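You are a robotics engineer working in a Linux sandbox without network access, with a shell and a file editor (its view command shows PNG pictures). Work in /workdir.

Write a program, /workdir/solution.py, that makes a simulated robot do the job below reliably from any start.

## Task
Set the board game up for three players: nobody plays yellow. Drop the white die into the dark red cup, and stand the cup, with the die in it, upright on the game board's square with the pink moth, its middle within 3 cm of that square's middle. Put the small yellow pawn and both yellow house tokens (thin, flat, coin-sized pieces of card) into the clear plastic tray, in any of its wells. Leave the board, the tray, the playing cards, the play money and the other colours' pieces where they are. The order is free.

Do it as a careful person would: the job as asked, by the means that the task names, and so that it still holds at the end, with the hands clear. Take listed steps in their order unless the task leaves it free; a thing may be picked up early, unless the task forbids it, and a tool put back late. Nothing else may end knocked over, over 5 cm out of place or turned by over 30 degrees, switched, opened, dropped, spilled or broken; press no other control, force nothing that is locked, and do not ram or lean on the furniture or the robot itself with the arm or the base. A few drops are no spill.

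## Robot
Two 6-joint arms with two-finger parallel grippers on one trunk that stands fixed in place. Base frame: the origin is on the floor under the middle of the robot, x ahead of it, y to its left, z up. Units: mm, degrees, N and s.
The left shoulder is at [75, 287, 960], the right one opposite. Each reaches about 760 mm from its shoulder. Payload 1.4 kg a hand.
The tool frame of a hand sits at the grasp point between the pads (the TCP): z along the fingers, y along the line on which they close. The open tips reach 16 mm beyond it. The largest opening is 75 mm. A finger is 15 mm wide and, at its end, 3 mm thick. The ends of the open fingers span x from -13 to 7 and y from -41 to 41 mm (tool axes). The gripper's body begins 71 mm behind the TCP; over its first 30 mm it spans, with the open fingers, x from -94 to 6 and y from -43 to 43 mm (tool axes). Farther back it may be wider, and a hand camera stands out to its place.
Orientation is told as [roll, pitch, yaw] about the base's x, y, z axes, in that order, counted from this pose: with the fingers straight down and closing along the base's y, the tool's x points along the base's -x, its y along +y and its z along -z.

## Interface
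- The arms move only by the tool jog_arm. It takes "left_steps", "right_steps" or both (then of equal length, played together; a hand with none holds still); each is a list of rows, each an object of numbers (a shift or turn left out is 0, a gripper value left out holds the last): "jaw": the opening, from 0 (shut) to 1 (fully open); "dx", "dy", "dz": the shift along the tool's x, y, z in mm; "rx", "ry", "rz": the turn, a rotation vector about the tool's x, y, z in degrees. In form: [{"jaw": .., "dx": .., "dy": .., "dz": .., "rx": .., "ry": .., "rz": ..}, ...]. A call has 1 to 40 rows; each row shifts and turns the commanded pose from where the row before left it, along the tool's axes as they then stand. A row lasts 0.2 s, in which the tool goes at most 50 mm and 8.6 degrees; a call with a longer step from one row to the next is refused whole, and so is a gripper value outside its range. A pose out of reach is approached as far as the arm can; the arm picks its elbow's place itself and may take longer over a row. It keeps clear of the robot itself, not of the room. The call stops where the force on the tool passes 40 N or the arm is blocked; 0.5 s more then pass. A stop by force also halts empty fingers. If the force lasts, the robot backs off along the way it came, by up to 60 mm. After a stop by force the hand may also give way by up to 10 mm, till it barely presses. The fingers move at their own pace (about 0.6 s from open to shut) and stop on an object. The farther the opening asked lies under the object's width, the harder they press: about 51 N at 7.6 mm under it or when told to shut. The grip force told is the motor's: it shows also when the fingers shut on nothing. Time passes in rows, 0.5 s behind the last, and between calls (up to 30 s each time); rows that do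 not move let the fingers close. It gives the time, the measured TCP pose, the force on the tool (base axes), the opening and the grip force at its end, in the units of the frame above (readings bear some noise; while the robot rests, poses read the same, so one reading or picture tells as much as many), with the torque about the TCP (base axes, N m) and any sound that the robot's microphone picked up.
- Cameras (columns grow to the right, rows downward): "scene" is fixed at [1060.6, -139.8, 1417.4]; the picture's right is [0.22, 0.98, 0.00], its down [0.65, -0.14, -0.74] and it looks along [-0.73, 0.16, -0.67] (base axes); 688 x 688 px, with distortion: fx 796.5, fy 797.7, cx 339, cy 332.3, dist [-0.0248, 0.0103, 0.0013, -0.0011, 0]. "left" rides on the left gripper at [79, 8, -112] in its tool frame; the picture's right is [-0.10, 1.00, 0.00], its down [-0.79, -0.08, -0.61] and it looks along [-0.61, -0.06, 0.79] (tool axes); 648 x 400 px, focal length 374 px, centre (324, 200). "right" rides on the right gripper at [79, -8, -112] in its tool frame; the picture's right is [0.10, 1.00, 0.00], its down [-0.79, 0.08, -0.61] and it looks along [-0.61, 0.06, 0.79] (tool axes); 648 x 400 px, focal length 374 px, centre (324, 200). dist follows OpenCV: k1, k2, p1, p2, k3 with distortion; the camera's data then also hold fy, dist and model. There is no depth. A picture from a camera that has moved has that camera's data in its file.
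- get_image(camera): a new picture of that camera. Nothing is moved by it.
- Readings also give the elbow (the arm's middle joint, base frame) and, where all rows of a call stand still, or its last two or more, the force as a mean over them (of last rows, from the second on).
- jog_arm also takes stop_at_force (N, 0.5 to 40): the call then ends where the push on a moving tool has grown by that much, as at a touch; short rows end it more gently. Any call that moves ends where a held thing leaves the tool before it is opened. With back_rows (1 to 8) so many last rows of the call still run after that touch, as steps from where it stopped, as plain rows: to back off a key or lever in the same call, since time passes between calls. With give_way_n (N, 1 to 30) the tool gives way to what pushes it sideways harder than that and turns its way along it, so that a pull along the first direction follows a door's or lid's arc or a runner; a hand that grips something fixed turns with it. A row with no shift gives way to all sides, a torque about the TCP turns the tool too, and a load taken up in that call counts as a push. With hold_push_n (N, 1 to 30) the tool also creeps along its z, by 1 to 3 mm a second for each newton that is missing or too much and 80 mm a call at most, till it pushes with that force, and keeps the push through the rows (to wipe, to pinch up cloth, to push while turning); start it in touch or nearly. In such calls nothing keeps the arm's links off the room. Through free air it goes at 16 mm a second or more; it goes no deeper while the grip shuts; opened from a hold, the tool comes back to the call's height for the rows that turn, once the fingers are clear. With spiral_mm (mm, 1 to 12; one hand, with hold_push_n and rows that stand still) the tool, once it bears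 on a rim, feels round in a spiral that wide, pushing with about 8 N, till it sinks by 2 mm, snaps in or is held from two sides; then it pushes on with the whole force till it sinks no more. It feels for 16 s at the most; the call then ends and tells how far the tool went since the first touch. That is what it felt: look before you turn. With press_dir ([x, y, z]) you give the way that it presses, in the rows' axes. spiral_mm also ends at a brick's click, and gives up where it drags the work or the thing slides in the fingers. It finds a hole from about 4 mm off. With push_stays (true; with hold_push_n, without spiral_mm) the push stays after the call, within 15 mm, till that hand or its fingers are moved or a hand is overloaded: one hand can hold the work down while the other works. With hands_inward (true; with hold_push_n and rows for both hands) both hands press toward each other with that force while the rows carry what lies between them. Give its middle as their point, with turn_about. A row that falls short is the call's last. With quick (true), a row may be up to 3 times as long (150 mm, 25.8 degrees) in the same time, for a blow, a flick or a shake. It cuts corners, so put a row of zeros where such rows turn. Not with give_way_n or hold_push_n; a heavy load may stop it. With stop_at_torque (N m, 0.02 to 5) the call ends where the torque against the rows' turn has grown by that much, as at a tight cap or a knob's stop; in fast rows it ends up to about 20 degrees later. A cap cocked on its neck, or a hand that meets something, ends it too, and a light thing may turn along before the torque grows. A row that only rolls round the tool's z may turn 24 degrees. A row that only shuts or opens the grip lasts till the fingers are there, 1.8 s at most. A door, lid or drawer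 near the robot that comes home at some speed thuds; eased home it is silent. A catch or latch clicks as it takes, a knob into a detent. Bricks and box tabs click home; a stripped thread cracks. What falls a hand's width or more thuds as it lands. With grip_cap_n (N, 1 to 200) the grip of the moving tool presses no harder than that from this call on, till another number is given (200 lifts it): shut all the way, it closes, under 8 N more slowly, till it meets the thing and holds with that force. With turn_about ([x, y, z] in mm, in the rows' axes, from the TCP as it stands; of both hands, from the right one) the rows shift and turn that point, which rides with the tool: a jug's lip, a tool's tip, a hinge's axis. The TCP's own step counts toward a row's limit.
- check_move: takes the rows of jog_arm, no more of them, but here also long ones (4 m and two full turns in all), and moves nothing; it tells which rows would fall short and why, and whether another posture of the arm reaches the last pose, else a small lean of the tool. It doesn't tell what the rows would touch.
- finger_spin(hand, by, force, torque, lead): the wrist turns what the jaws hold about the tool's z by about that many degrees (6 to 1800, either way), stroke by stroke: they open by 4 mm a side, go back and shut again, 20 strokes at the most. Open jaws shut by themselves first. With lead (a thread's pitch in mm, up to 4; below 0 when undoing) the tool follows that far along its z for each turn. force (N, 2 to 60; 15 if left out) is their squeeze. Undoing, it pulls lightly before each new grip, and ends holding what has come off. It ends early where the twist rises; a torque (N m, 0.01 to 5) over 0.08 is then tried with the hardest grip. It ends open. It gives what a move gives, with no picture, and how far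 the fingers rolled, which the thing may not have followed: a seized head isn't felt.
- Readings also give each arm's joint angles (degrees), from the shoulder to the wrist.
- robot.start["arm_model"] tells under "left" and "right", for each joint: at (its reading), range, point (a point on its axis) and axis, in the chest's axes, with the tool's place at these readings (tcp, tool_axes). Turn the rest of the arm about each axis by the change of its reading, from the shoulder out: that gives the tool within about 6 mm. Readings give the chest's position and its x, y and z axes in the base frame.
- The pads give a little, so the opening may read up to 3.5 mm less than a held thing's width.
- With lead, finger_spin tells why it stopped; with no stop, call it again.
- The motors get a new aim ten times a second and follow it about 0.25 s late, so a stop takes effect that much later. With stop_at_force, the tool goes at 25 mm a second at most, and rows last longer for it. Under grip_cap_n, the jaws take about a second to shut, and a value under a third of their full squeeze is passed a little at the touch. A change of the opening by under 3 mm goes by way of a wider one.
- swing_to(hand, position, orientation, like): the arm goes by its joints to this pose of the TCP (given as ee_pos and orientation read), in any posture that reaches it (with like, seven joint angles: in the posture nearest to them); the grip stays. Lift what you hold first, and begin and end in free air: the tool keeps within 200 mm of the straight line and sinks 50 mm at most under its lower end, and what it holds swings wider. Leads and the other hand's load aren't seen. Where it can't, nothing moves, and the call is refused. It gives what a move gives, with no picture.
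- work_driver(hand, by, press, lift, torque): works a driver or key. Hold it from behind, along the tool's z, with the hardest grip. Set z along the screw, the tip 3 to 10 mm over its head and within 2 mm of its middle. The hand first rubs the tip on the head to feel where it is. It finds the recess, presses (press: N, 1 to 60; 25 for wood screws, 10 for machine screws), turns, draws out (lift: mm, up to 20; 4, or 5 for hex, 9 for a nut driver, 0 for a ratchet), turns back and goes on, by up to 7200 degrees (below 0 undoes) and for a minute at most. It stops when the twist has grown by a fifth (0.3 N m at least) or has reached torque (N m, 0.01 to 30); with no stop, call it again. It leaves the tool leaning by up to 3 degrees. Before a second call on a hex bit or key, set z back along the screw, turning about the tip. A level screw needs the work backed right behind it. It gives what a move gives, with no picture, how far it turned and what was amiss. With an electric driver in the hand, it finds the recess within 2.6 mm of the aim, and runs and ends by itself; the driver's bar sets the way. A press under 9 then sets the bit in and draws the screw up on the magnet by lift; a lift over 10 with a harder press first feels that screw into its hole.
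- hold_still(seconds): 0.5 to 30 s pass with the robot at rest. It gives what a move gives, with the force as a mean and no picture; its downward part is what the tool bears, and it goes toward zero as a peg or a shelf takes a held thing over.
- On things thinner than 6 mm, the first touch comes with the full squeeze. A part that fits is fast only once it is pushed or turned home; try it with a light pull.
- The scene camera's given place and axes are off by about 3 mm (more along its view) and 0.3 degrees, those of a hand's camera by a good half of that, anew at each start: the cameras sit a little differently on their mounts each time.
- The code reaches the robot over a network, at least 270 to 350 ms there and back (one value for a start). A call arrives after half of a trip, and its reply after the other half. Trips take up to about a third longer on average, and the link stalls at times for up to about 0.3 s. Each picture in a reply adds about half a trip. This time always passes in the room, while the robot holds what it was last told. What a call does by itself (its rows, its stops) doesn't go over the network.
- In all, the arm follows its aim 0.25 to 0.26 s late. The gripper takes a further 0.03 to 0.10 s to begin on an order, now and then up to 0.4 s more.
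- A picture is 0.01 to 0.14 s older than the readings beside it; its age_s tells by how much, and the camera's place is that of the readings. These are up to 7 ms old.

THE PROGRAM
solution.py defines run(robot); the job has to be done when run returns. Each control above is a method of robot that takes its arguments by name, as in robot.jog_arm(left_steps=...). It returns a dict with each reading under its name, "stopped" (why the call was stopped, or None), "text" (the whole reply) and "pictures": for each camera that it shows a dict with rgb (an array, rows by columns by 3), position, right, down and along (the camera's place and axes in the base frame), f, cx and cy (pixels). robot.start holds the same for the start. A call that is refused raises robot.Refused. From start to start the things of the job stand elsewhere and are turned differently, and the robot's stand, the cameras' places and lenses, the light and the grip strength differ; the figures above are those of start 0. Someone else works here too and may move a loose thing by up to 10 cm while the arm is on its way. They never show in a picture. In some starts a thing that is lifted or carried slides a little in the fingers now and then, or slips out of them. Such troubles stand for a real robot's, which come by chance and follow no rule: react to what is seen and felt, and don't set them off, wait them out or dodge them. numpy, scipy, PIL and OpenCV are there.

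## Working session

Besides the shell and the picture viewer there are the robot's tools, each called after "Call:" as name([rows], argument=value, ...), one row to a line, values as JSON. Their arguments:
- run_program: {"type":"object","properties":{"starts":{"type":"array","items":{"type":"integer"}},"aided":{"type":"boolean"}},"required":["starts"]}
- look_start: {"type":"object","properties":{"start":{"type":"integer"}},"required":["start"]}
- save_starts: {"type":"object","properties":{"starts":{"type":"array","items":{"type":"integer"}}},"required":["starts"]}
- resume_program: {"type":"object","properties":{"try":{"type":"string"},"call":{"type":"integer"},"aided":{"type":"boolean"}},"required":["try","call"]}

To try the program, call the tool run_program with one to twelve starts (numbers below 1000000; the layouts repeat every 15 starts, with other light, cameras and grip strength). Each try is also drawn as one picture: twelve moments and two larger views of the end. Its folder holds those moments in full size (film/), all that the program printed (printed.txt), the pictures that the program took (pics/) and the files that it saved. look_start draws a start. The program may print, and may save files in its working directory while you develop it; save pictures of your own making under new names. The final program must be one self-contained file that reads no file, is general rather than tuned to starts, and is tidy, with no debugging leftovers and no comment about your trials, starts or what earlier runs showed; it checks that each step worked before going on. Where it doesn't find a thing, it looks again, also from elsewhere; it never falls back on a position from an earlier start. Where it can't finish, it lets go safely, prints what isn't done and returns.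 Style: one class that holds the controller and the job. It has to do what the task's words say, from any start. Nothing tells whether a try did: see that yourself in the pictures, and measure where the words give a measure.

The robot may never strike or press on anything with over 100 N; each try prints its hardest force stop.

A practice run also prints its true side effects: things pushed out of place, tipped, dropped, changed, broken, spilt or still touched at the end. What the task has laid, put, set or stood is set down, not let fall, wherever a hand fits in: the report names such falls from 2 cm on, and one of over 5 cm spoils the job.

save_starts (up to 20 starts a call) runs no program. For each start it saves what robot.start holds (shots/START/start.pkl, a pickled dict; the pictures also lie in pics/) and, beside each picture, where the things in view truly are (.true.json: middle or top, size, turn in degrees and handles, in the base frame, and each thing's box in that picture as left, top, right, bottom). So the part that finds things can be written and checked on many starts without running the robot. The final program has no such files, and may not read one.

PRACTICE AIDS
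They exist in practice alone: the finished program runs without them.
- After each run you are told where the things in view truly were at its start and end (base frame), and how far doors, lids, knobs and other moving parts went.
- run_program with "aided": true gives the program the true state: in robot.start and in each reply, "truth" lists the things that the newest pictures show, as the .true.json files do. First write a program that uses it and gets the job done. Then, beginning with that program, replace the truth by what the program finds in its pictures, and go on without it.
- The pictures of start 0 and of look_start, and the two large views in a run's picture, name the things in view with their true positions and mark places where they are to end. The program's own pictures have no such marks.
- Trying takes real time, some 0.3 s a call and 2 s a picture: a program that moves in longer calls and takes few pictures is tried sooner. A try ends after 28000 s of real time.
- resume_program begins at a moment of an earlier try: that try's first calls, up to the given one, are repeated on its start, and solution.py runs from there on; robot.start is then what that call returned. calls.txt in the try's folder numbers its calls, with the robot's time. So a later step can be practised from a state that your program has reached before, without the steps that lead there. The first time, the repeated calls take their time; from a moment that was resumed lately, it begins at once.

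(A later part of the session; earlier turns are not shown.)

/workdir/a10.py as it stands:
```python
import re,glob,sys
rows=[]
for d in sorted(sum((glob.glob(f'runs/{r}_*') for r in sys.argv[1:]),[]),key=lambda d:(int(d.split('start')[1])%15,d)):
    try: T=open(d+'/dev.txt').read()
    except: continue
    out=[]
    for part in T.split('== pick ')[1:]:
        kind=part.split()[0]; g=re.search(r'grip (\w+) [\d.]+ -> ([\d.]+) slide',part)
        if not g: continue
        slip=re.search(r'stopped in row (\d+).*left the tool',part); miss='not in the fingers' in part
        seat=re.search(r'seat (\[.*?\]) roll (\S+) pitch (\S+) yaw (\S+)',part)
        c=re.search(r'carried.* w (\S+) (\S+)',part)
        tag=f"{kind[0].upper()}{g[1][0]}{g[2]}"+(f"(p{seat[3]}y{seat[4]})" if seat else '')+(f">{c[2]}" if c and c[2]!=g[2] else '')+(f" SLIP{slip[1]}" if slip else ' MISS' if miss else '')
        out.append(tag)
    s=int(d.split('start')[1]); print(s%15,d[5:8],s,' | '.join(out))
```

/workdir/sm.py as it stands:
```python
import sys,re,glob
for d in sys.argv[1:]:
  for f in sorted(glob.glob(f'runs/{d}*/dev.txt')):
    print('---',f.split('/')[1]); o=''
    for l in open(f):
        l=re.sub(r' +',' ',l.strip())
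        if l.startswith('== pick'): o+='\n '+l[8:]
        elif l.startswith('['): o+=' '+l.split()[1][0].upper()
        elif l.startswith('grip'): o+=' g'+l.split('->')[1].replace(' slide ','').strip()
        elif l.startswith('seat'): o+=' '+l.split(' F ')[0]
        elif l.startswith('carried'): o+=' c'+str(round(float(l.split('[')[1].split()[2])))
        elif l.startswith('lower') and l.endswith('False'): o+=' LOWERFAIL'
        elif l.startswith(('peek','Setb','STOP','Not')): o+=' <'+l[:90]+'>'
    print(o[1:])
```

Call:
run_program(starts=[133,134,135,136,137,138,139,140,141,142])

```text
start 133: the program ran to its end; ended at 284 s after 126 calls; force stops 0; side effects: none; picture: runs/041_start133/film.png
truly, at the start (base frame, mm): die middle [347.0, 15.0, 746.0], turned -157.0 degrees; dice cup middle [399.0, -98.0, 778.0], turned -50.0 degrees; pink moth square top [495.0, -168.0, 741.0], turned -90.0 degrees; yellow pawn middle [375.0, 103.0, 745.0], turned -90.0 degrees; clear game tray middle [566.0, 117.0, 753.0], turned 107.0 degrees; yellow house token middle [403.0, 298.0, 740.0], turned -179.0 degrees; yellow house token middle [450.0, 314.0, 740.0], turned -150.0 degrees; yellow-backed silver whale card middle [403.0, -196.0, 746.0]; yellow-backed golden moth card middle [401.0, -197.0, 744.0]; yellow-backed white egret card middle [404.0, -197.0, 745.0]; yellow-backed night moth card middle [400.0, -197.0, 743.0]; yellow-backed sand crab card middle [398.0, -199.0, 742.0]; yellow-backed red crane card middle [403.0, -198.0, 745.0]; yellow-backed purple crab card middle [394.0, -199.0, 740.0]; yellow-backed turtle card middle [396.0, -201.0, 741.0]; yellow-backed speckled hen card middle [402.0, -200.0, 744.0]
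truly, at the end (base frame, mm): dice cup middle [493.0, -170.0, 778.0], turned -51.0 degrees; pink moth square top [495.0, -168.0, 741.0], turned -90.0 degrees; yellow pawn middle [514.0, 137.0, 749.0], turned -11.0 degrees; clear game tray middle [566.0, 117.0, 753.0], turned 107.0 degrees; yellow house token middle [495.0, 96.0, 744.0], turned -165.0 degrees; yellow house token middle [471.0, 131.0, 744.0], turned -151.0 degrees; blue-backed golden carp card middle [405.0, -302.0, 746.0]; blue-backed squid card middle [401.0, -307.0, 741.0]; blue-backed pink moth card middle [400.0, -297.0, 740.0]; blue-backed golden pheasant card middle [407.0, -303.0, 745.0]; blue-backed yellow fish card middle [404.0, -309.0, 742.0]; blue-backed red beetle card middle [406.0, -307.0, 743.0]; blue-backed blue whale card middle [403.0, -293.0, 741.0]; blue-backed brown snail card middle [408.0, -306.0, 744.0]; blue-backed green carp card middle [408.0, -298.0, 745.0]; blue-backed green snail card middle [406.0, -292.0, 742.0]
The game is set up for three players.

start 134: the program ran to its end; ended at 273 s after 127 calls; force stops 0; side effects: none; picture: runs/041_start134/film.png
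truly, at the start (base frame, mm): die middle [348.0, -27.0, 746.0], turned 31.0 degrees; dice cup middle [375.0, -123.0, 778.0], turned 169.0 degrees; pink moth square top [495.0, -218.0, 741.0], turned -90.0 degrees; yellow pawn middle [375.0, 53.0, 745.0], turned -90.0 degrees; clear game tray middle [542.0, 84.0, 753.0], turned -178.0 degrees; yellow house token middle [402.0, 242.0, 740.0], turned -14.0 degrees; yellow house token middle [404.0, 315.0, 740.0], turned -81.0 degrees; yellow-backed silver whale card middle [403.0, -246.0, 746.0]; yellow-backed golden moth card middle [401.0, -247.0, 744.0]; yellow-backed night moth card middle [400.0, -247.0, 743.0]; yellow-backed red crane card middle [403.0, -248.0, 745.0]; yellow-backed sand crab card middle [398.0, -249.0, 742.0]; yellow-backed purple crab card middle [394.0, -249.0, 740.0]; yellow-backed turtle card middle [396.0, -251.0, 741.0]; yellow-backed speckled hen card middle [402.0, -250.0, 744.0]; yellow-backed starfish card middle [407.0, -253.0, 742.0]
truly, at the end (base frame, mm): dice cup middle [495.0, -214.0, 778.0], turned 168.0 degrees; pink moth square top [496.0, -218.0, 741.0], turned -90.0 degrees; yellow pawn middle [501.0, 35.0, 749.0], turned -15.0 degrees; clear game tray middle [542.0, 84.0, 753.0], turned -178.0 degrees; yellow house token middle [535.0, 60.0, 744.0], turned -16.0 degrees; yellow house token middle [500.0, 161.0, 744.0], turned -76.0 degrees; blue-backed golden carp card middle [405.0, -352.0, 746.0]; blue-backed pink moth card middle [400.0, -347.0, 740.0]; blue-backed blue whale card middle [403.0, -343.0, 741.0]; blue-backed squid card middle [401.0, -357.0, 741.0]; blue-backed golden pheasant card middle [407.0, -353.0, 745.0]; blue-backed green snail card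 middle [406.0, -342.0, 742.0]; blue-backed green carp card middle [408.0, -348.0, 745.0]; blue-backed grey heron card middle [408.0, -344.0, 744.0]; blue-backed yellow fish card middle [404.0, -359.0, 742.0]; blue-backed red beetle card middle [406.0, -357.0, 743.0]
The game is set up for three players.

start 135: the program ran to its end; ended at 286 s after 126 calls; force stops 0; side effects: none; picture: runs/041_start135/film.png
truly, at the start (base frame, mm): die middle [458.0, -23.0, 746.0], turned -150.0 degrees; dice cup middle [424.0, -136.0, 778.0], turned 129.0 degrees; pink moth square top [545.0, -219.0, 741.0], turned -90.0 degrees; yellow pawn middle [425.0, 53.0, 745.0], turned -90.0 degrees; clear game tray middle [594.0, 152.0, 753.0], turned 90.0 degrees; yellow house token middle [427.0, 121.0, 740.0], turned -105.0 degrees; yellow house token middle [408.0, 164.0, 740.0], turned 20.0 degrees; yellow-backed golden moth card middle [450.0, -247.0, 744.0]; yellow-backed silver whale card middle [453.0, -247.0, 746.0]; yellow-backed night moth card middle [449.0, -247.0, 743.0]; yellow-backed white egret card middle [453.0, -247.0, 745.0]; yellow-backed sand crab card middle [447.0, -249.0, 742.0]; yellow-backed red crane card middle [452.0, -248.0, 745.0]; yellow-backed purple crab card middle [443.0, -249.0, 740.0]; yellow-backed turtle card middle [445.0, -251.0, 741.0]; yellow-backed speckled hen card middle [451.0, -250.0, 744.0]
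truly, at the end (base frame, mm): die middle [551.0, -221.0, 751.0], turned -148.0 degrees; dice cup middle [550.0, -220.0, 778.0], turned 130.0 degrees; pink moth square top [545.0, -219.0, 741.0], turned -90.0 degrees; yellow pawn middle [531.0, 112.0, 749.0], turned -8.0 degrees; clear game tray middle [594.0, 152.0, 753.0], turned 90.0 degrees; yellow house token middle [504.0, 132.0, 744.0], turned -106.0 degrees; yellow house token middle [519.0, 173.0, 744.0], turned 15.0 degrees; blue-backed pink moth card middle [449.0, -347.0, 740.0]; blue-backed golden carp card middle [454.0, -352.0, 746.0]; blue-backed blue whale card middle [452.0, -343.0, 741.0]; blue-backed squid card middle [450.0, -357.0, 741.0]; yellow-backed purple crab card middle [443.0, -249.0, 740.0]; blue-backed golden pheasant card middle [457.0, -353.0, 745.0]; blue-backed green snail card middle [455.0, -342.0, 742.0]; yellow-backed turtle card middle [445.0, -251.0, 741.0]; blue-backed green carp card middle [457.0, -348.0, 745.0]
The game is set up for three players.

start 136: the program ran to its end; ended at 289 s after 129 calls; force stops 0; side effects: none; picture: runs/041_start136/film.png
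truly, at the start (base frame, mm): die middle [457.0, 16.0, 746.0], turned 163.0 degrees; dice cup middle [468.0, -107.0, 778.0], turned 98.0 degrees; pink moth square top [545.0, -219.0, 741.0], turned -90.0 degrees; yellow pawn middle [425.0, 53.0, 745.0], turned -90.0 degrees; clear game tray middle [612.0, 191.0, 753.0], turned 126.0 degrees; yellow house token middle [407.0, 153.0, 740.0], turned 81.0 degrees; yellow house token middle [412.0, 309.0, 740.0], turned 82.0 degrees; yellow-backed silver whale card middle [453.0, -247.0, 746.0]; yellow-backed golden moth card middle [450.0, -247.0, 744.0]; yellow-backed white egret card middle [453.0, -247.0, 745.0]; yellow-backed night moth card middle [449.0, -247.0, 743.0]; yellow-backed red crane card middle [452.0, -248.0, 745.0]; yellow-backed sand crab card middle [447.0, -249.0, 742.0]; yellow-backed purple crab card middle [443.0, -249.0, 740.0]; yellow-backed turtle card middle [445.0, -251.0, 741.0]; yellow-backed speckled hen card middle [451.0, -250.0, 744.0]
truly, at the end (base frame, mm): die middle [546.0, -210.0, 751.0], turned 167.0 degrees; dice cup middle [543.0, -217.0, 778.0], turned 85.0 degrees; pink moth square top [546.0, -218.0, 741.0], turned -90.0 degrees; yellow pawn middle [570.0, 182.0, 749.0], turned -15.0 degrees; clear game tray middle [611.0, 191.0, 753.0], turned 126.0 degrees; yellow house token middle [513.0, 169.0, 744.0], turned 105.0 degrees; yellow house token middle [557.0, 138.0, 744.0], turned 72.0 degrees; blue-backed pink moth card middle [449.0, -347.0, 740.0]; blue-backed golden carp card middle [454.0, -352.0, 746.0]; blue-backed blue whale card middle [452.0, -343.0, 741.0]; blue-backed squid card middle [450.0, -357.0, 741.0]; blue-backed golden pheasant card middle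 [457.0, -353.0, 745.0]; yellow-backed purple crab card middle [443.0, -249.0, 740.0]; blue-backed green snail card middle [455.0, -342.0, 742.0]; yellow-backed turtle card middle [445.0, -251.0, 741.0]; blue-backed yellow fish card middle [453.0, -359.0, 742.0]
The game is set up for three players.

start 137: the program ran to its end; ended at 337 s after 153 calls; force stops 0; side effects: yellow house token was let fall 4 cm into its place; picture: runs/041_start137/film.png
truly, at the start (base frame, mm): die middle [371.0, 4.0, 746.0], turned -86.0 degrees; dice cup middle [363.0, -83.0, 778.0], turned 0.0 degrees; pink moth square top [495.0, -219.0, 741.0], turned -90.0 degrees; yellow pawn middle [375.0, 53.0, 745.0], turned -90.0 degrees; clear game tray middle [543.0, 106.0, 753.0], turned 159.0 degrees; yellow house token middle [375.0, 177.0, 740.0], turned -112.0 degrees; yellow house token middle [378.0, 275.0, 740.0], turned -34.0 degrees; yellow-backed silver whale card middle [403.0, -247.0, 746.0]; yellow-backed golden moth card middle [400.0, -247.0, 744.0]; yellow-backed white egret card middle [403.0, -247.0, 745.0]; yellow-backed night moth card middle [399.0, -247.0, 743.0]; yellow-backed red crane card middle [402.0, -248.0, 745.0]; yellow-backed sand crab card middle [397.0, -249.0, 742.0]; yellow-backed purple crab card middle [393.0, -249.0, 740.0]; yellow-backed turtle card middle [395.0, -251.0, 741.0]; yellow-backed speckled hen card middle [401.0, -250.0, 744.0]
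truly, at the end (base frame, mm): dice cup middle [495.0, -221.0, 778.0], turned -2.0 degrees; pink moth square top [495.0, -219.0, 741.0], turned -90.0 degrees; yellow pawn middle [500.0, 96.0, 749.0], turned 164.0 degrees; clear game tray middle [543.0, 106.0, 753.0], turned 159.0 degrees; yellow house token middle [479.0, 112.0, 744.0], turned -104.0 degrees; yellow house token middle [483.0, 68.0, 744.0], turned -45.0 degrees; blue-backed golden carp card middle [404.0, -352.0, 746.0]; blue-backed pink moth card middle [399.0, -347.0, 740.0]; blue-backed blue whale card middle [402.0, -343.0, 741.0]; blue-backed squid card middle [400.0, -357.0, 741.0]; blue-backed golden pheasant card middle [407.0, -353.0, 745.0]; blue-backed green carp card middle [407.0, -348.0, 745.0]; blue-backed green snail card middle [405.0, -342.0, 742.0]; blue-backed grey heron card middle [407.0, -344.0, 744.0]; blue-backed yellow fish card middle [403.0, -359.0, 742.0]; blue-backed red beetle card middle [405.0, -357.0, 743.0]
STOP stopped in row 9 (left hand): the held thing left the tool; the commanded pose is now the measured one
Setback: a move ended early: stopped in row 9 (left hand): the held thing left the tool; the commanded pose is now the measured one.
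Setback: the token is not in the fingers.
The game is set up for three players.

start 138: the program ran to its end; ended at 280 s after 130 calls; force stops 0; side effects: none; picture: runs/041_start138/film.png
truly, at the start (base frame, mm): die middle [383.0, -22.0, 746.0], turned 19.0 degrees; dice cup middle [365.0, -142.0, 778.0], turned 155.0 degrees; pink moth square top [495.0, -219.0, 741.0], turned -90.0 degrees; yellow pawn middle [375.0, 53.0, 745.0], turned -90.0 degrees; clear game tray middle [562.0, 87.0, 753.0], turned -1.0 degrees; yellow house token middle [406.0, 180.0, 740.0], turned -148.0 degrees; yellow house token middle [400.0, 359.0, 740.0], turned -128.0 degrees; yellow-backed silver whale card middle [403.0, -247.0, 746.0]; yellow-backed white egret card middle [403.0, -247.0, 745.0]; yellow-backed golden moth card middle [400.0, -247.0, 744.0]; yellow-backed red crane card middle [402.0, -248.0, 745.0]; yellow-backed night moth card middle [399.0, -247.0, 743.0]; yellow-backed sand crab card middle [397.0, -249.0, 742.0]; yellow-backed speckled hen card middle [401.0, -250.0, 744.0]; yellow-backed purple crab card middle [393.0, -249.0, 740.0]; yellow-backed turtle card middle [395.0, -251.0, 741.0]
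truly, at the end (base frame, mm): die middle [499.0, -220.0, 751.0], turned 12.0 degrees; dice cup middle [495.0, -218.0, 778.0], turned 153.0 degrees; pink moth square top [496.0, -219.0, 741.0], turned -90.0 degrees; yellow pawn middle [549.0, 111.0, 749.0], turned -13.0 degrees; clear game tray middle [562.0, 87.0, 753.0], turned -1.0 degrees; yellow house token middle [516.0, 136.0, 744.0], turned -137.0 degrees; yellow house token middle [561.0, 160.0, 744.0], turned -136.0 degrees; blue-backed golden carp card middle [404.0, -352.0, 746.0]; blue-backed pink moth card middle [399.0, -347.0, 740.0]; blue-backed blue whale card middle [402.0, -343.0, 741.0]; blue-backed squid card middle [400.0, -357.0, 741.0]; blue-backed golden pheasant card middle [407.0, -353.0, 745.0]; blue-backed green snail card middle [405.0, -342.0, 742.0]; blue-backed green carp card middle [407.0, -348.0, 745.0]; yellow-backed turtle card middle [395.0, -251.0, 741.0]; yellow-backed purple crab card middle [393.0, -249.0, 740.0]
The game is set up for three players.

start 139: the program ran to its end; ended at 275 s after 125 calls; force stops 0; side effects: none; picture: runs/041_start139/film.png
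truly, at the start (base frame, mm): die middle [449.0, 37.0, 746.0], turned -177.0 degrees; dice cup middle [476.0, -171.0, 778.0], turned -174.0 degrees; pink moth square top [595.0, -219.0, 741.0], turned -90.0 degrees; yellow pawn middle [475.0, 53.0, 745.0], turned -90.0 degrees; clear game tray middle [672.0, 171.0, 753.0], turned 134.0 degrees; yellow house token middle [488.0, 227.0, 740.0], turned 43.0 degrees; yellow house token middle [453.0, 185.0, 740.0], turned -43.0 degrees; yellow-backed purple crab card middle [493.0, -249.0, 740.0]; yellow-backed golden moth card middle [500.0, -247.0, 744.0]; yellow-backed night moth card middle [499.0, -247.0, 743.0]; yellow-backed sand crab card middle [497.0, -249.0, 742.0]; yellow-backed silver whale card middle [503.0, -247.0, 746.0]; yellow-backed turtle card middle [495.0, -251.0, 741.0]; yellow-backed white egret card middle [503.0, -247.0, 745.0]; yellow-backed red crane card middle [502.0, -248.0, 745.0]; yellow-backed speckled hen card middle [501.0, -250.0, 744.0]
truly, at the end (base frame, mm): dice cup middle [597.0, -221.0, 778.0], turned -175.0 degrees; pink moth square top [595.0, -219.0, 741.0], turned -90.0 degrees; yellow pawn middle [607.0, 131.0, 749.0], turned 115.0 degrees; clear game tray middle [672.0, 171.0, 753.0], turned 134.0 degrees; yellow house token middle [636.0, 178.0, 744.0], turned 44.0 degrees; yellow house token middle [599.0, 145.0, 744.0], turned -46.0 degrees; blue-backed golden carp card middle [504.0, -352.0, 746.0]; blue-backed squid card middle [500.0, -357.0, 741.0]; blue-backed blue whale card middle [502.0, -343.0, 741.0]; yellow-backed purple crab card middle [493.0, -249.0, 740.0]; yellow-backed turtle card middle [495.0, -251.0, 741.0]; blue-backed yellow fish card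 middle [503.0, -359.0, 742.0]; blue-backed green snail card middle [505.0, -342.0, 742.0]; blue-backed golden pheasant card middle [507.0, -353.0, 745.0]; yellow-backed sand crab card middle [497.0, -249.0, 742.0]; blue-backed green carp card middle [507.0, -348.0, 745.0]
STOP stopped in row 5 (left hand): the held thing left the tool; the commanded pose is now the measured one
Setback: a move ended early: stopped in row 5 (left hand): the held thing left the tool; the commanded pose is now the measured one.
The game is set up for three players.

start 140: the program ran to its end; ended at 382 s after 168 calls; force stops 0; side effects: yellow house token was let fall 3 cm into its place; picture: runs/041_start140/film.png
truly, at the start (base frame, mm): die middle [338.0, -24.0, 746.0], turned -115.0 degrees; dice cup middle [400.0, -83.0, 778.0], turned 178.0 degrees; pink moth square top [495.0, -219.0, 741.0], turned -90.0 degrees; yellow pawn middle [375.0, 53.0, 745.0], turned -90.0 degrees; clear game tray middle [564.0, 93.0, 753.0], turned -12.0 degrees; yellow house token middle [375.0, 190.0, 740.0], turned -105.0 degrees; yellow house token middle [411.0, 344.0, 740.0], turned -18.0 degrees; yellow-backed silver whale card middle [403.0, -247.0, 746.0]; yellow-backed golden moth card middle [400.0, -247.0, 744.0]; yellow-backed white egret card middle [403.0, -247.0, 745.0]; yellow-backed night moth card middle [399.0, -247.0, 743.0]; yellow-backed red crane card middle [402.0, -248.0, 745.0]; yellow-backed sand crab card middle [397.0, -249.0, 742.0]; yellow-backed purple crab card middle [393.0, -249.0, 740.0]; yellow-backed turtle card middle [395.0, -251.0, 741.0]; yellow-backed speckled hen card middle [401.0, -250.0, 744.0]
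truly, at the end (base frame, mm): die middle [490.0, -218.0, 751.0], turned -118.0 degrees; dice cup middle [491.0, -220.0, 778.0], turned -179.0 degrees; pink moth square top [495.0, -219.0, 741.0], turned -90.0 degrees; yellow pawn middle [504.0, 137.0, 749.0], turned 150.0 degrees; clear game tray middle [564.0, 93.0, 753.0], turned -12.0 degrees; yellow house token middle [544.0, 172.0, 744.0], turned -105.0 degrees; yellow house token middle [551.0, 124.0, 744.0], turned -17.0 degrees; blue-backed golden carp card middle [404.0, -352.0, 746.0]; blue-backed pink moth card middle [399.0, -347.0, 740.0]; blue-backed blue whale card middle [402.0, -343.0, 741.0]; blue-backed squid card middle [400.0, -357.0, 741.0]; blue-backed golden pheasant card middle [407.0, -353.0, 745.0]; blue-backed green carp card middle [407.0, -348.0, 745.0]; blue-backed green snail card middle [405.0, -342.0, 742.0]; blue-backed grey heron card middle [407.0, -344.0, 744.0]; blue-backed yellow fish card middle [403.0, -359.0, 742.0]
STOP stopped in row 8 (left hand): the held thing left the tool; the commanded pose is now the measured one
Setback: a move ended early: stopped in row 8 (left hand): the held thing left the tool; the commanded pose is now the measured one.
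STOP stopped in row 5 (left hand): the held thing left the tool; the commanded pose is now the measured one
Setback: a move ended early: stopped in row 5 (left hand): the held thing left the tool; the commanded pose is now the measured one.
The game is set up for three players.

start 141: the program ran to its end; ended at 353 s after 155 calls; force stops 0; side effects: none; picture: runs/041_start141/film.png
truly, at the start (base frame, mm): die middle [408.0, 30.0, 746.0], turned 131.0 degrees; dice cup middle [416.0, -109.0, 778.0], turned 149.0 degrees; pink moth square top [545.0, -168.0, 741.0], turned -90.0 degrees; yellow pawn middle [425.0, 103.0, 745.0], turned -90.0 degrees; clear game tray middle [576.0, 232.0, 753.0], turned -1.0 degrees; yellow house token middle [393.0, 76.0, 740.0], turned 171.0 degrees; yellow house token middle [447.0, 354.0, 740.0], turned 124.0 degrees; yellow-backed purple crab card middle [444.0, -199.0, 740.0]; yellow-backed golden moth card middle [451.0, -197.0, 744.0]; yellow-backed sand crab card middle [448.0, -199.0, 742.0]; yellow-backed night moth card middle [450.0, -197.0, 743.0]; yellow-backed silver whale card middle [453.0, -196.0, 746.0]; yellow-backed turtle card middle [446.0, -201.0, 741.0]; yellow-backed white egret card middle [454.0, -197.0, 745.0]; yellow-backed red crane card middle [453.0, -198.0, 745.0]; yellow-backed speckled hen card middle [452.0, -200.0, 744.0]
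truly, at the end (base frame, mm): dice cup middle [539.0, -168.0, 778.0], turned 149.0 degrees; pink moth square top [546.0, -168.0, 741.0], turned -90.0 degrees; yellow pawn middle [506.0, 292.0, 749.0], turned -156.0 degrees; clear game tray middle [580.0, 232.0, 753.0], turned -1.0 degrees; yellow house token middle [524.0, 259.0, 744.0], turned 164.0 degrees; yellow house token middle [537.0, 311.0, 744.0], turned 165.0 degrees; blue-backed golden carp card middle [455.0, -302.0, 746.0]; blue-backed squid card middle [451.0, -307.0, 741.0]; blue-backed pink moth card middle [450.0, -297.0, 740.0]; blue-backed yellow fish card middle [454.0, -309.0, 742.0]; blue-backed golden pheasant card middle [457.0, -303.0, 745.0]; blue-backed blue whale card middle [453.0, -293.0, 741.0]; blue-backed green carp card middle [458.0, -298.0, 745.0]; blue-backed green snail card middle [456.0, -292.0, 742.0]; blue-backed grey heron card middle [458.0, -294.0, 744.0]; yellow-backed turtle card middle [446.0, -201.0, 741.0]
Setback: the token is not in the fingers.
The game is set up for three players.

start 142: the program ran to its end; ended at 470 s after 213 calls; force stops 0; side effects: none; picture: runs/041_start142/film.png
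truly, at the start (base frame, mm): die middle [453.0, 99.0, 746.0], turned -94.0 degrees; dice cup middle [415.0, -90.0, 778.0], turned -43.0 degrees; pink moth square top [545.0, -168.0, 741.0], turned -90.0 degrees; yellow pawn middle [425.0, 103.0, 745.0], turned -90.0 degrees; clear game tray middle [618.0, 191.0, 753.0], turned -176.0 degrees; yellow house token middle [466.0, 62.0, 740.0], turned -41.0 degrees; yellow house token middle [389.0, 428.0, 740.0], turned -169.0 degrees; yellow-backed purple crab card middle [444.0, -199.0, 740.0]; yellow-backed golden moth card middle [451.0, -197.0, 744.0]; yellow-backed sand crab card middle [448.0, -199.0, 742.0]; yellow-backed night moth card middle [450.0, -197.0, 743.0]; yellow-backed silver whale card middle [453.0, -196.0, 746.0]; yellow-backed turtle card middle [446.0, -201.0, 741.0]; yellow-backed white egret card middle [454.0, -197.0, 745.0]; yellow-backed speckled hen card middle [452.0, -200.0, 744.0]; yellow-backed starfish card middle [457.0, -203.0, 742.0]
truly, at the end (base frame, mm): dice cup middle [541.0, -173.0, 778.0], turned -42.0 degrees; pink moth square top [545.0, -168.0, 741.0], turned -90.0 degrees; yellow pawn middle [569.0, 259.0, 749.0], turned -15.0 degrees; clear game tray middle [618.0, 191.0, 753.0], turned -176.0 degrees; yellow house token middle [576.0, 164.0, 744.0], turned 13.0 degrees; yellow house token middle [591.0, 115.0, 744.0], turned 14.0 degrees; blue-backed golden carp card middle [455.0, -302.0, 746.0]; blue-backed squid card middle [451.0, -307.0, 741.0]; blue-backed pink moth card middle [450.0, -297.0, 740.0]; blue-backed yellow fish card middle [454.0, -309.0, 742.0]; blue-backed golden pheasant card middle [457.0, -303.0, 745.0]; blue-backed blue whale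 card middle [453.0, -293.0, 741.0]; blue-backed red beetle card middle [456.0, -307.0, 743.0]; blue-backed green carp card middle [458.0, -298.0, 745.0]; blue-backed brown snail card middle [458.0, -306.0, 744.0]; blue-backed green snail card middle [456.0, -292.0, 742.0]
truly, parts that move: game box lid turns from 0 (shut) to 150 (open) degrees: -0 at the start, -0 to -0 on the way, -0 at the end
Setback: the token is not in the fingers.
STOP stopped in row 4 (left hand): the held thing left the tool; the commanded pose is now the measured one
Setback: a move ended early: stopped in row 4 (left hand): the held thing left the tool; the commanded pose is now the measured one.
STOP stopped in row 14 (left hand): the held thing left the tool; the commanded pose is now the measured one
Setback: a move ended early: stopped in row 14 (left hand): the held thing left the tool; the commanded pose is now the measured one.
The game is set up for three players.
```

```bash
cd /workdir && python a10.py 041 && python sm.py 041 | head -150
```

```text
0 041 135 Dr12.6>12.5 | Cr60.0>58.7 | Tl19.3(p0y0) | Tl19.6(p0y0) | Pl26.0>25.7
1 041 136 Dl12.2 | Cr61.2 | Tl19.4(p0y15) | Tl19.5(p0y0) | Pl25.6
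2 041 137 Dl12.4 | Cr59.6 | Tl19.4(p0y0) SLIP9 | Tl16.7(p0y0) MISS | Tl19.7(p0y45) | Pl25.6
3 041 138 Dr12.0 | Cr60.4 | Tl19.5(p0y0) | Tl19.2(p1y0) | Pl25.5
4 041 139 Dr12.2 | Cr61.2 | Tl19.7(p0y0) SLIP5 | Tl19.5(p1y0) | Pl25.5>25.6
5 041 140 Dl12.7 | Cr60.1 | Tl19.5(p0y0) SLIP8 | Tl19.5(p0y0) SLIP5 | Pl25.6 | Tl19.4(p0y0)
6 041 141 Dl12.8>12.7 | Cr60.1 | Tl19.6(p0y15) | Tl19.1(p0y0)>17.4 MISS | Tl19.2(p-1y75) | Pl25.7
7 041 142 Dl12.6 | Cr60.5 | Tl17.6(p0y15) MISS | Tl19.4(p0y60) | Tl19.6(p0y0) SLIP4 | Pl25.8 | Tl19.7(p0y30) SLIP14 | Tl19.4(p0y0)
13 041 133 Dl12.4 | Cr60.3 | Tl20.3(p0y0) | Tl19.6(p0y0) | Pl25.6
14 041 134 Dr12.1 | Cr61.5 | Tl19.5(p-1y0) | Tl19.6(p0y-15) | Pl25.8>25.5
--- 041_start133
S
 die L L g12.4[ 0.7 -1. ] c853 L g22.5[-0.9 -0.3] R <peek True> S
 cup R R g60.3[-0.6 -0.5] c819 S g75.0[0.4 0.1] S
 token L L seat [0.14, 0.04, 0.02] roll -0.2 pitch 0 yaw 0 g20.3[-0.5 -0. ] c798 S g30.0[-0.4 0. ] L S
 token L L seat [0.11, 0.0] roll -0.1 pitch 0 yaw 0 g19.6[-0.1 -0.5] c799 S g29.4[-0.3 0.6] L S
 pawn L L g25.6[ 0.5 -1.1] c801 S g35.6[-0.3 -0.2] L S
--- 041_start134
S
 die R R g12.1[ 1. -0.9] c845 R g22.3[0. 0.] R R <peek True> S
 cup R R g61.5[-0.3 -0.5] c820 S g74.5[-4. -0.8] S
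 token L L seat [0.13, 0.22] roll 0.1 pitch -1 yaw 0 g19.5[-0.5 -0.2] c799 S g29.6[-0.2 -0. ] L S
 token L L seat [0.01, 0.01] roll -0.0 pitch 0 yaw -15 g19.6[-0.4 -0.4] c797 S g29.6[-0.8 0.1] L S
 pawn L L g25.8[ 0.5 -0.4] c806 S g35.3[ 0.4 -0.2] L S
--- 041_start135
S
 die R R g12.6[ 2.2 -1.5] c845 R g22.6[-0.1 0.5] R <peek True> S
 cup R R g60.0[-1.7 -2.9] c819 S g74.8[1.1 0.4] S
 token L L seat [-0.09, -0.08] roll -0.3 pitch 0 yaw 0 g19.3[-0.7 0.2] c791 S g29.6[-0.2 -0.1] L S
 token L L seat [0.21, -0.11, -0.16] roll -0.5 pitch 0 yaw 0 g19.6[-0.9 1. ] c800 S g29.6[0.1 0.6] L S
 pawn L L g26.0[1. 0.1] c802 S g36.0[-0.4 0.3] L S
--- 041_start136
S
 die L L g12.2[1.4 3.1] c852 L g18.2[1.1 0.7] R <peek True> S
 cup R R g61.2[-0.3 0.8] c820 S g74.9[2.1 0.4] S
 token L L seat [0.15, -0.27, -0.22, -0.17] roll -0.4 pitch 0 yaw 15 g19.4[-0.7 1. ] c800 S g29.5[-0.6 0.6] L S
 token L L seat [-0.2, 0.17, 0.07, 0.01] roll 0.1 pitch 0 yaw 0 g19.5[ 0.3 -0.1] c796 S g29.6[ 0.3 -0.4] L S
 pawn L L g25.6[-0.2 0.4] c794 S g35.3[-0.1 -0.1] L S
--- 041_start137
S
 die L L g12.4[ 2.6 -2.6] c851 L g22.4[-0.4 0. ] R <peek True> S
 cup R R g59.6[-1.3 -1.6] c820 S g75.1[-0.9 -0.5] S
 token L L seat [0.14, -0.24, -0.23, -0.14] roll -0.2 pitch 0 yaw 0 g19.4[0.2 0.6] <STOP stopped in row 9 (left hand): the held thing left the tool; the commanded pose is now> <Setback: a move ended early: stopped in row 9 (left hand): the held thing left the tool; t> g26.5[0.7 0.1] L S
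 token L L seat [0.22, -0.06, -0.18] roll -0.1 pitch 0 yaw 0 g16.7[ 0.2 -0.2] <Setback: the token is not in the fingers.> g26.8[ 0.2 -0.4] L S
 token L L seat [0.57, 0.17, -0.43, -0.45, -0.19] roll -0.8 pitch 0 yaw 45 g19.7[-1.2 2.9] c801 S g29.5[-0.4 0.5] L S
 pawn L L g25.6[ 1.4 -1.1] c801 S g35.6[0.5 0.1] L S
--- 041_start138
S
 die R R g12.0[ 0.4 -2.6] c847 R g22.3[-1.2 -0.6] R R <peek True> S
 cup R R g60.4[-0.4 -0.2] c819 S g75.0[-1.2 -0.1] S
 token L L seat [-0.2, 0.18, 0.11, -0.07] roll 0.3 pitch 0 yaw 0 g19.5[-0. 0.1] c801 S g29.5[-0.5 0.1] L S
 token L L seat [-0.14, 0.16, 0.11, 0.12] roll 0.2 pitch 1 yaw 0 g19.2[-0.5 -0.9] c800 S g29.5[-0.1 0.3] L S
 pawn L L g25.5[ 0.5 -0.5] c800 S g35.7[-0. 0.1] L S
--- 041_start139
S
 die R R g12.2[2.7 3.1] c843 R g22.6[-0.4 0.4] R <peek True> S
 cup R R g61.2[-0.7 0.3] c820 S g75.2[-2.4 -0.4] S
 token L L seat [0.01, -0.12] roll 0.1 pitch 0 yaw 0 g19.7[0.3 0.4] c799 S <STOP stopped in row 5 (left hand): the held thing left the tool; the commanded pose is now> <Setback: a move ended early: stopped in row 5 (left hand): the held thing left the tool; t> g27.1[0. 0.] L S
 token L L seat [0.13, 0.02, -0.14] roll -0.1 pitch 1 yaw 0 g19.5[-0.2 0.3] c799 S g29.5[-0.1 1. ] L S
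 pawn L L g25.5[ 0.7 -0.9] c802 S g35.7[-1.5 -0.6] L S
--- 041_start140
S L
 die L L g12.7[3.3 0.3] c855 L g22.6[0.6 0.2] R <peek True> S
 cup R R g60.1[-1.3 -0.6] c820 S g75.1[ 0.8 -0.1] S
 token L L seat [-0.01, -0.15] roll -0.2 pitch 0 yaw 0 g19.5[-0. 0.4] <STOP stopped in row 8 (left hand): the held thing left the tool; the commanded pose is now> <Setback: a move ended early: stopped in row 8 (left hand): the held thing left the tool; t> g27.0[-0.3 0.3] L S
 token L L L S
 token L L seat [-0.07, -0.15] roll -0.1 pitch 0 yaw 0 g19.5[-0.1 0.8] c798 S <STOP stopped in row 5 (left hand): the held thing left the tool; the commanded pose is now> <Setback: a move ended early: stopped in row 5 (left hand): the held thing left the tool; t> g27.3[-0. 0.3] L S
 pawn L L g25.6[0.2 0.4] c802 S g35.9[-0.5 0.3] L S
 token L L seat [-0.25, -0.12, 0.17] roll 0.2 pitch 0 yaw 0 g19.4[-0.5 0.2] c796 S g29.6[ 0.3 -0.1] L S
--- 041_start141
S
 die L L g12.8[ 0.1 -0.2] c853 L g22.4[0.4 0.1] R <peek True> S
 cup R R g60.1[-1.7 -0.4] c820 S g74.9[-1. 0.6] S
 token L L seat [0.07, -0.13] roll -0.0 pitch 0 yaw 15 g19.6[0.4 1. ] c799 S g29.3[-0.1 -0.3] L S
 token L L seat [-0.19, 0.21, 0.14, 0.09] roll 0.3 pitch 0 yaw 0 g19.1[-0.3 0.3] c792 <Setback: the token is not in the fingers.> g27.6[-0. -0.1] L S
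 token L L seat [0.19, 0.15, -0.41, -0.25, -0.09] roll -1.4 pitch -1 yaw 75 g19.2[-1.7 2. ] c799 S g29.7[-0.1 0.3] L S
 pawn L L g25.7[-0. -1.4] c802 S c794 S c794 S g35.4[-0.3 0.1] L S
--- 041_start142
S
 die L L g12.6[1.5 0.3] c854 L g22.6[0.5 0.5] R <peek True> S
 cup R R g60.5[-1.8 -0.5] c820 S g75.0[-0.2 -0.3] S
 token L L seat [-0.06, -0.14] roll -0.0 pitch 0 yaw 15 g17.6[0.4 1. ] <Setback: the token is not in the fingers.> g28.0[-0.1 0.1] L S
 token L L seat [0.15, -0.22, -0.23, -0.06] roll -0.3 pitch 0 yaw 60 g19.4[0.2 1.6] c791 S g29.3[-0.2 -0.3] L S
 token L L seat [-0.24, 0.07, 0.09] roll 0.8 pitch 0 yaw 0 g19.6[-0.3 -1.5] <STOP stopped in row 4 (left hand): the held thing left the tool; the commanded pose is now> <Setback: a move ended early: stopped in row 4 (left hand): the held thing left the tool; t> g26.8[0. 0.1] L S
 pawn L L g25.8[0. 1.5] c801 S g35.8[0. 0.] L S
 token L L seat [-0.3, 0.16, -0.04, -0.19] roll 0.6 pitch 0 yaw 30 g19.7[0.2 0.9] <STOP stopped in row 14 (left hand): the held thing left the tool; the commanded pose is no> <Setback: a move ended early: stopped in row 14 (left hand): the held thing left the tool; > g27.6[-0.8 0.4] L S
 token L L L S
 token L L seat [-0.06, -0.09] roll 0.2 pitch 0 yaw 0 g19.4[-0. 0.9] c797 S g29.7[-0.4 0.7] L S
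```

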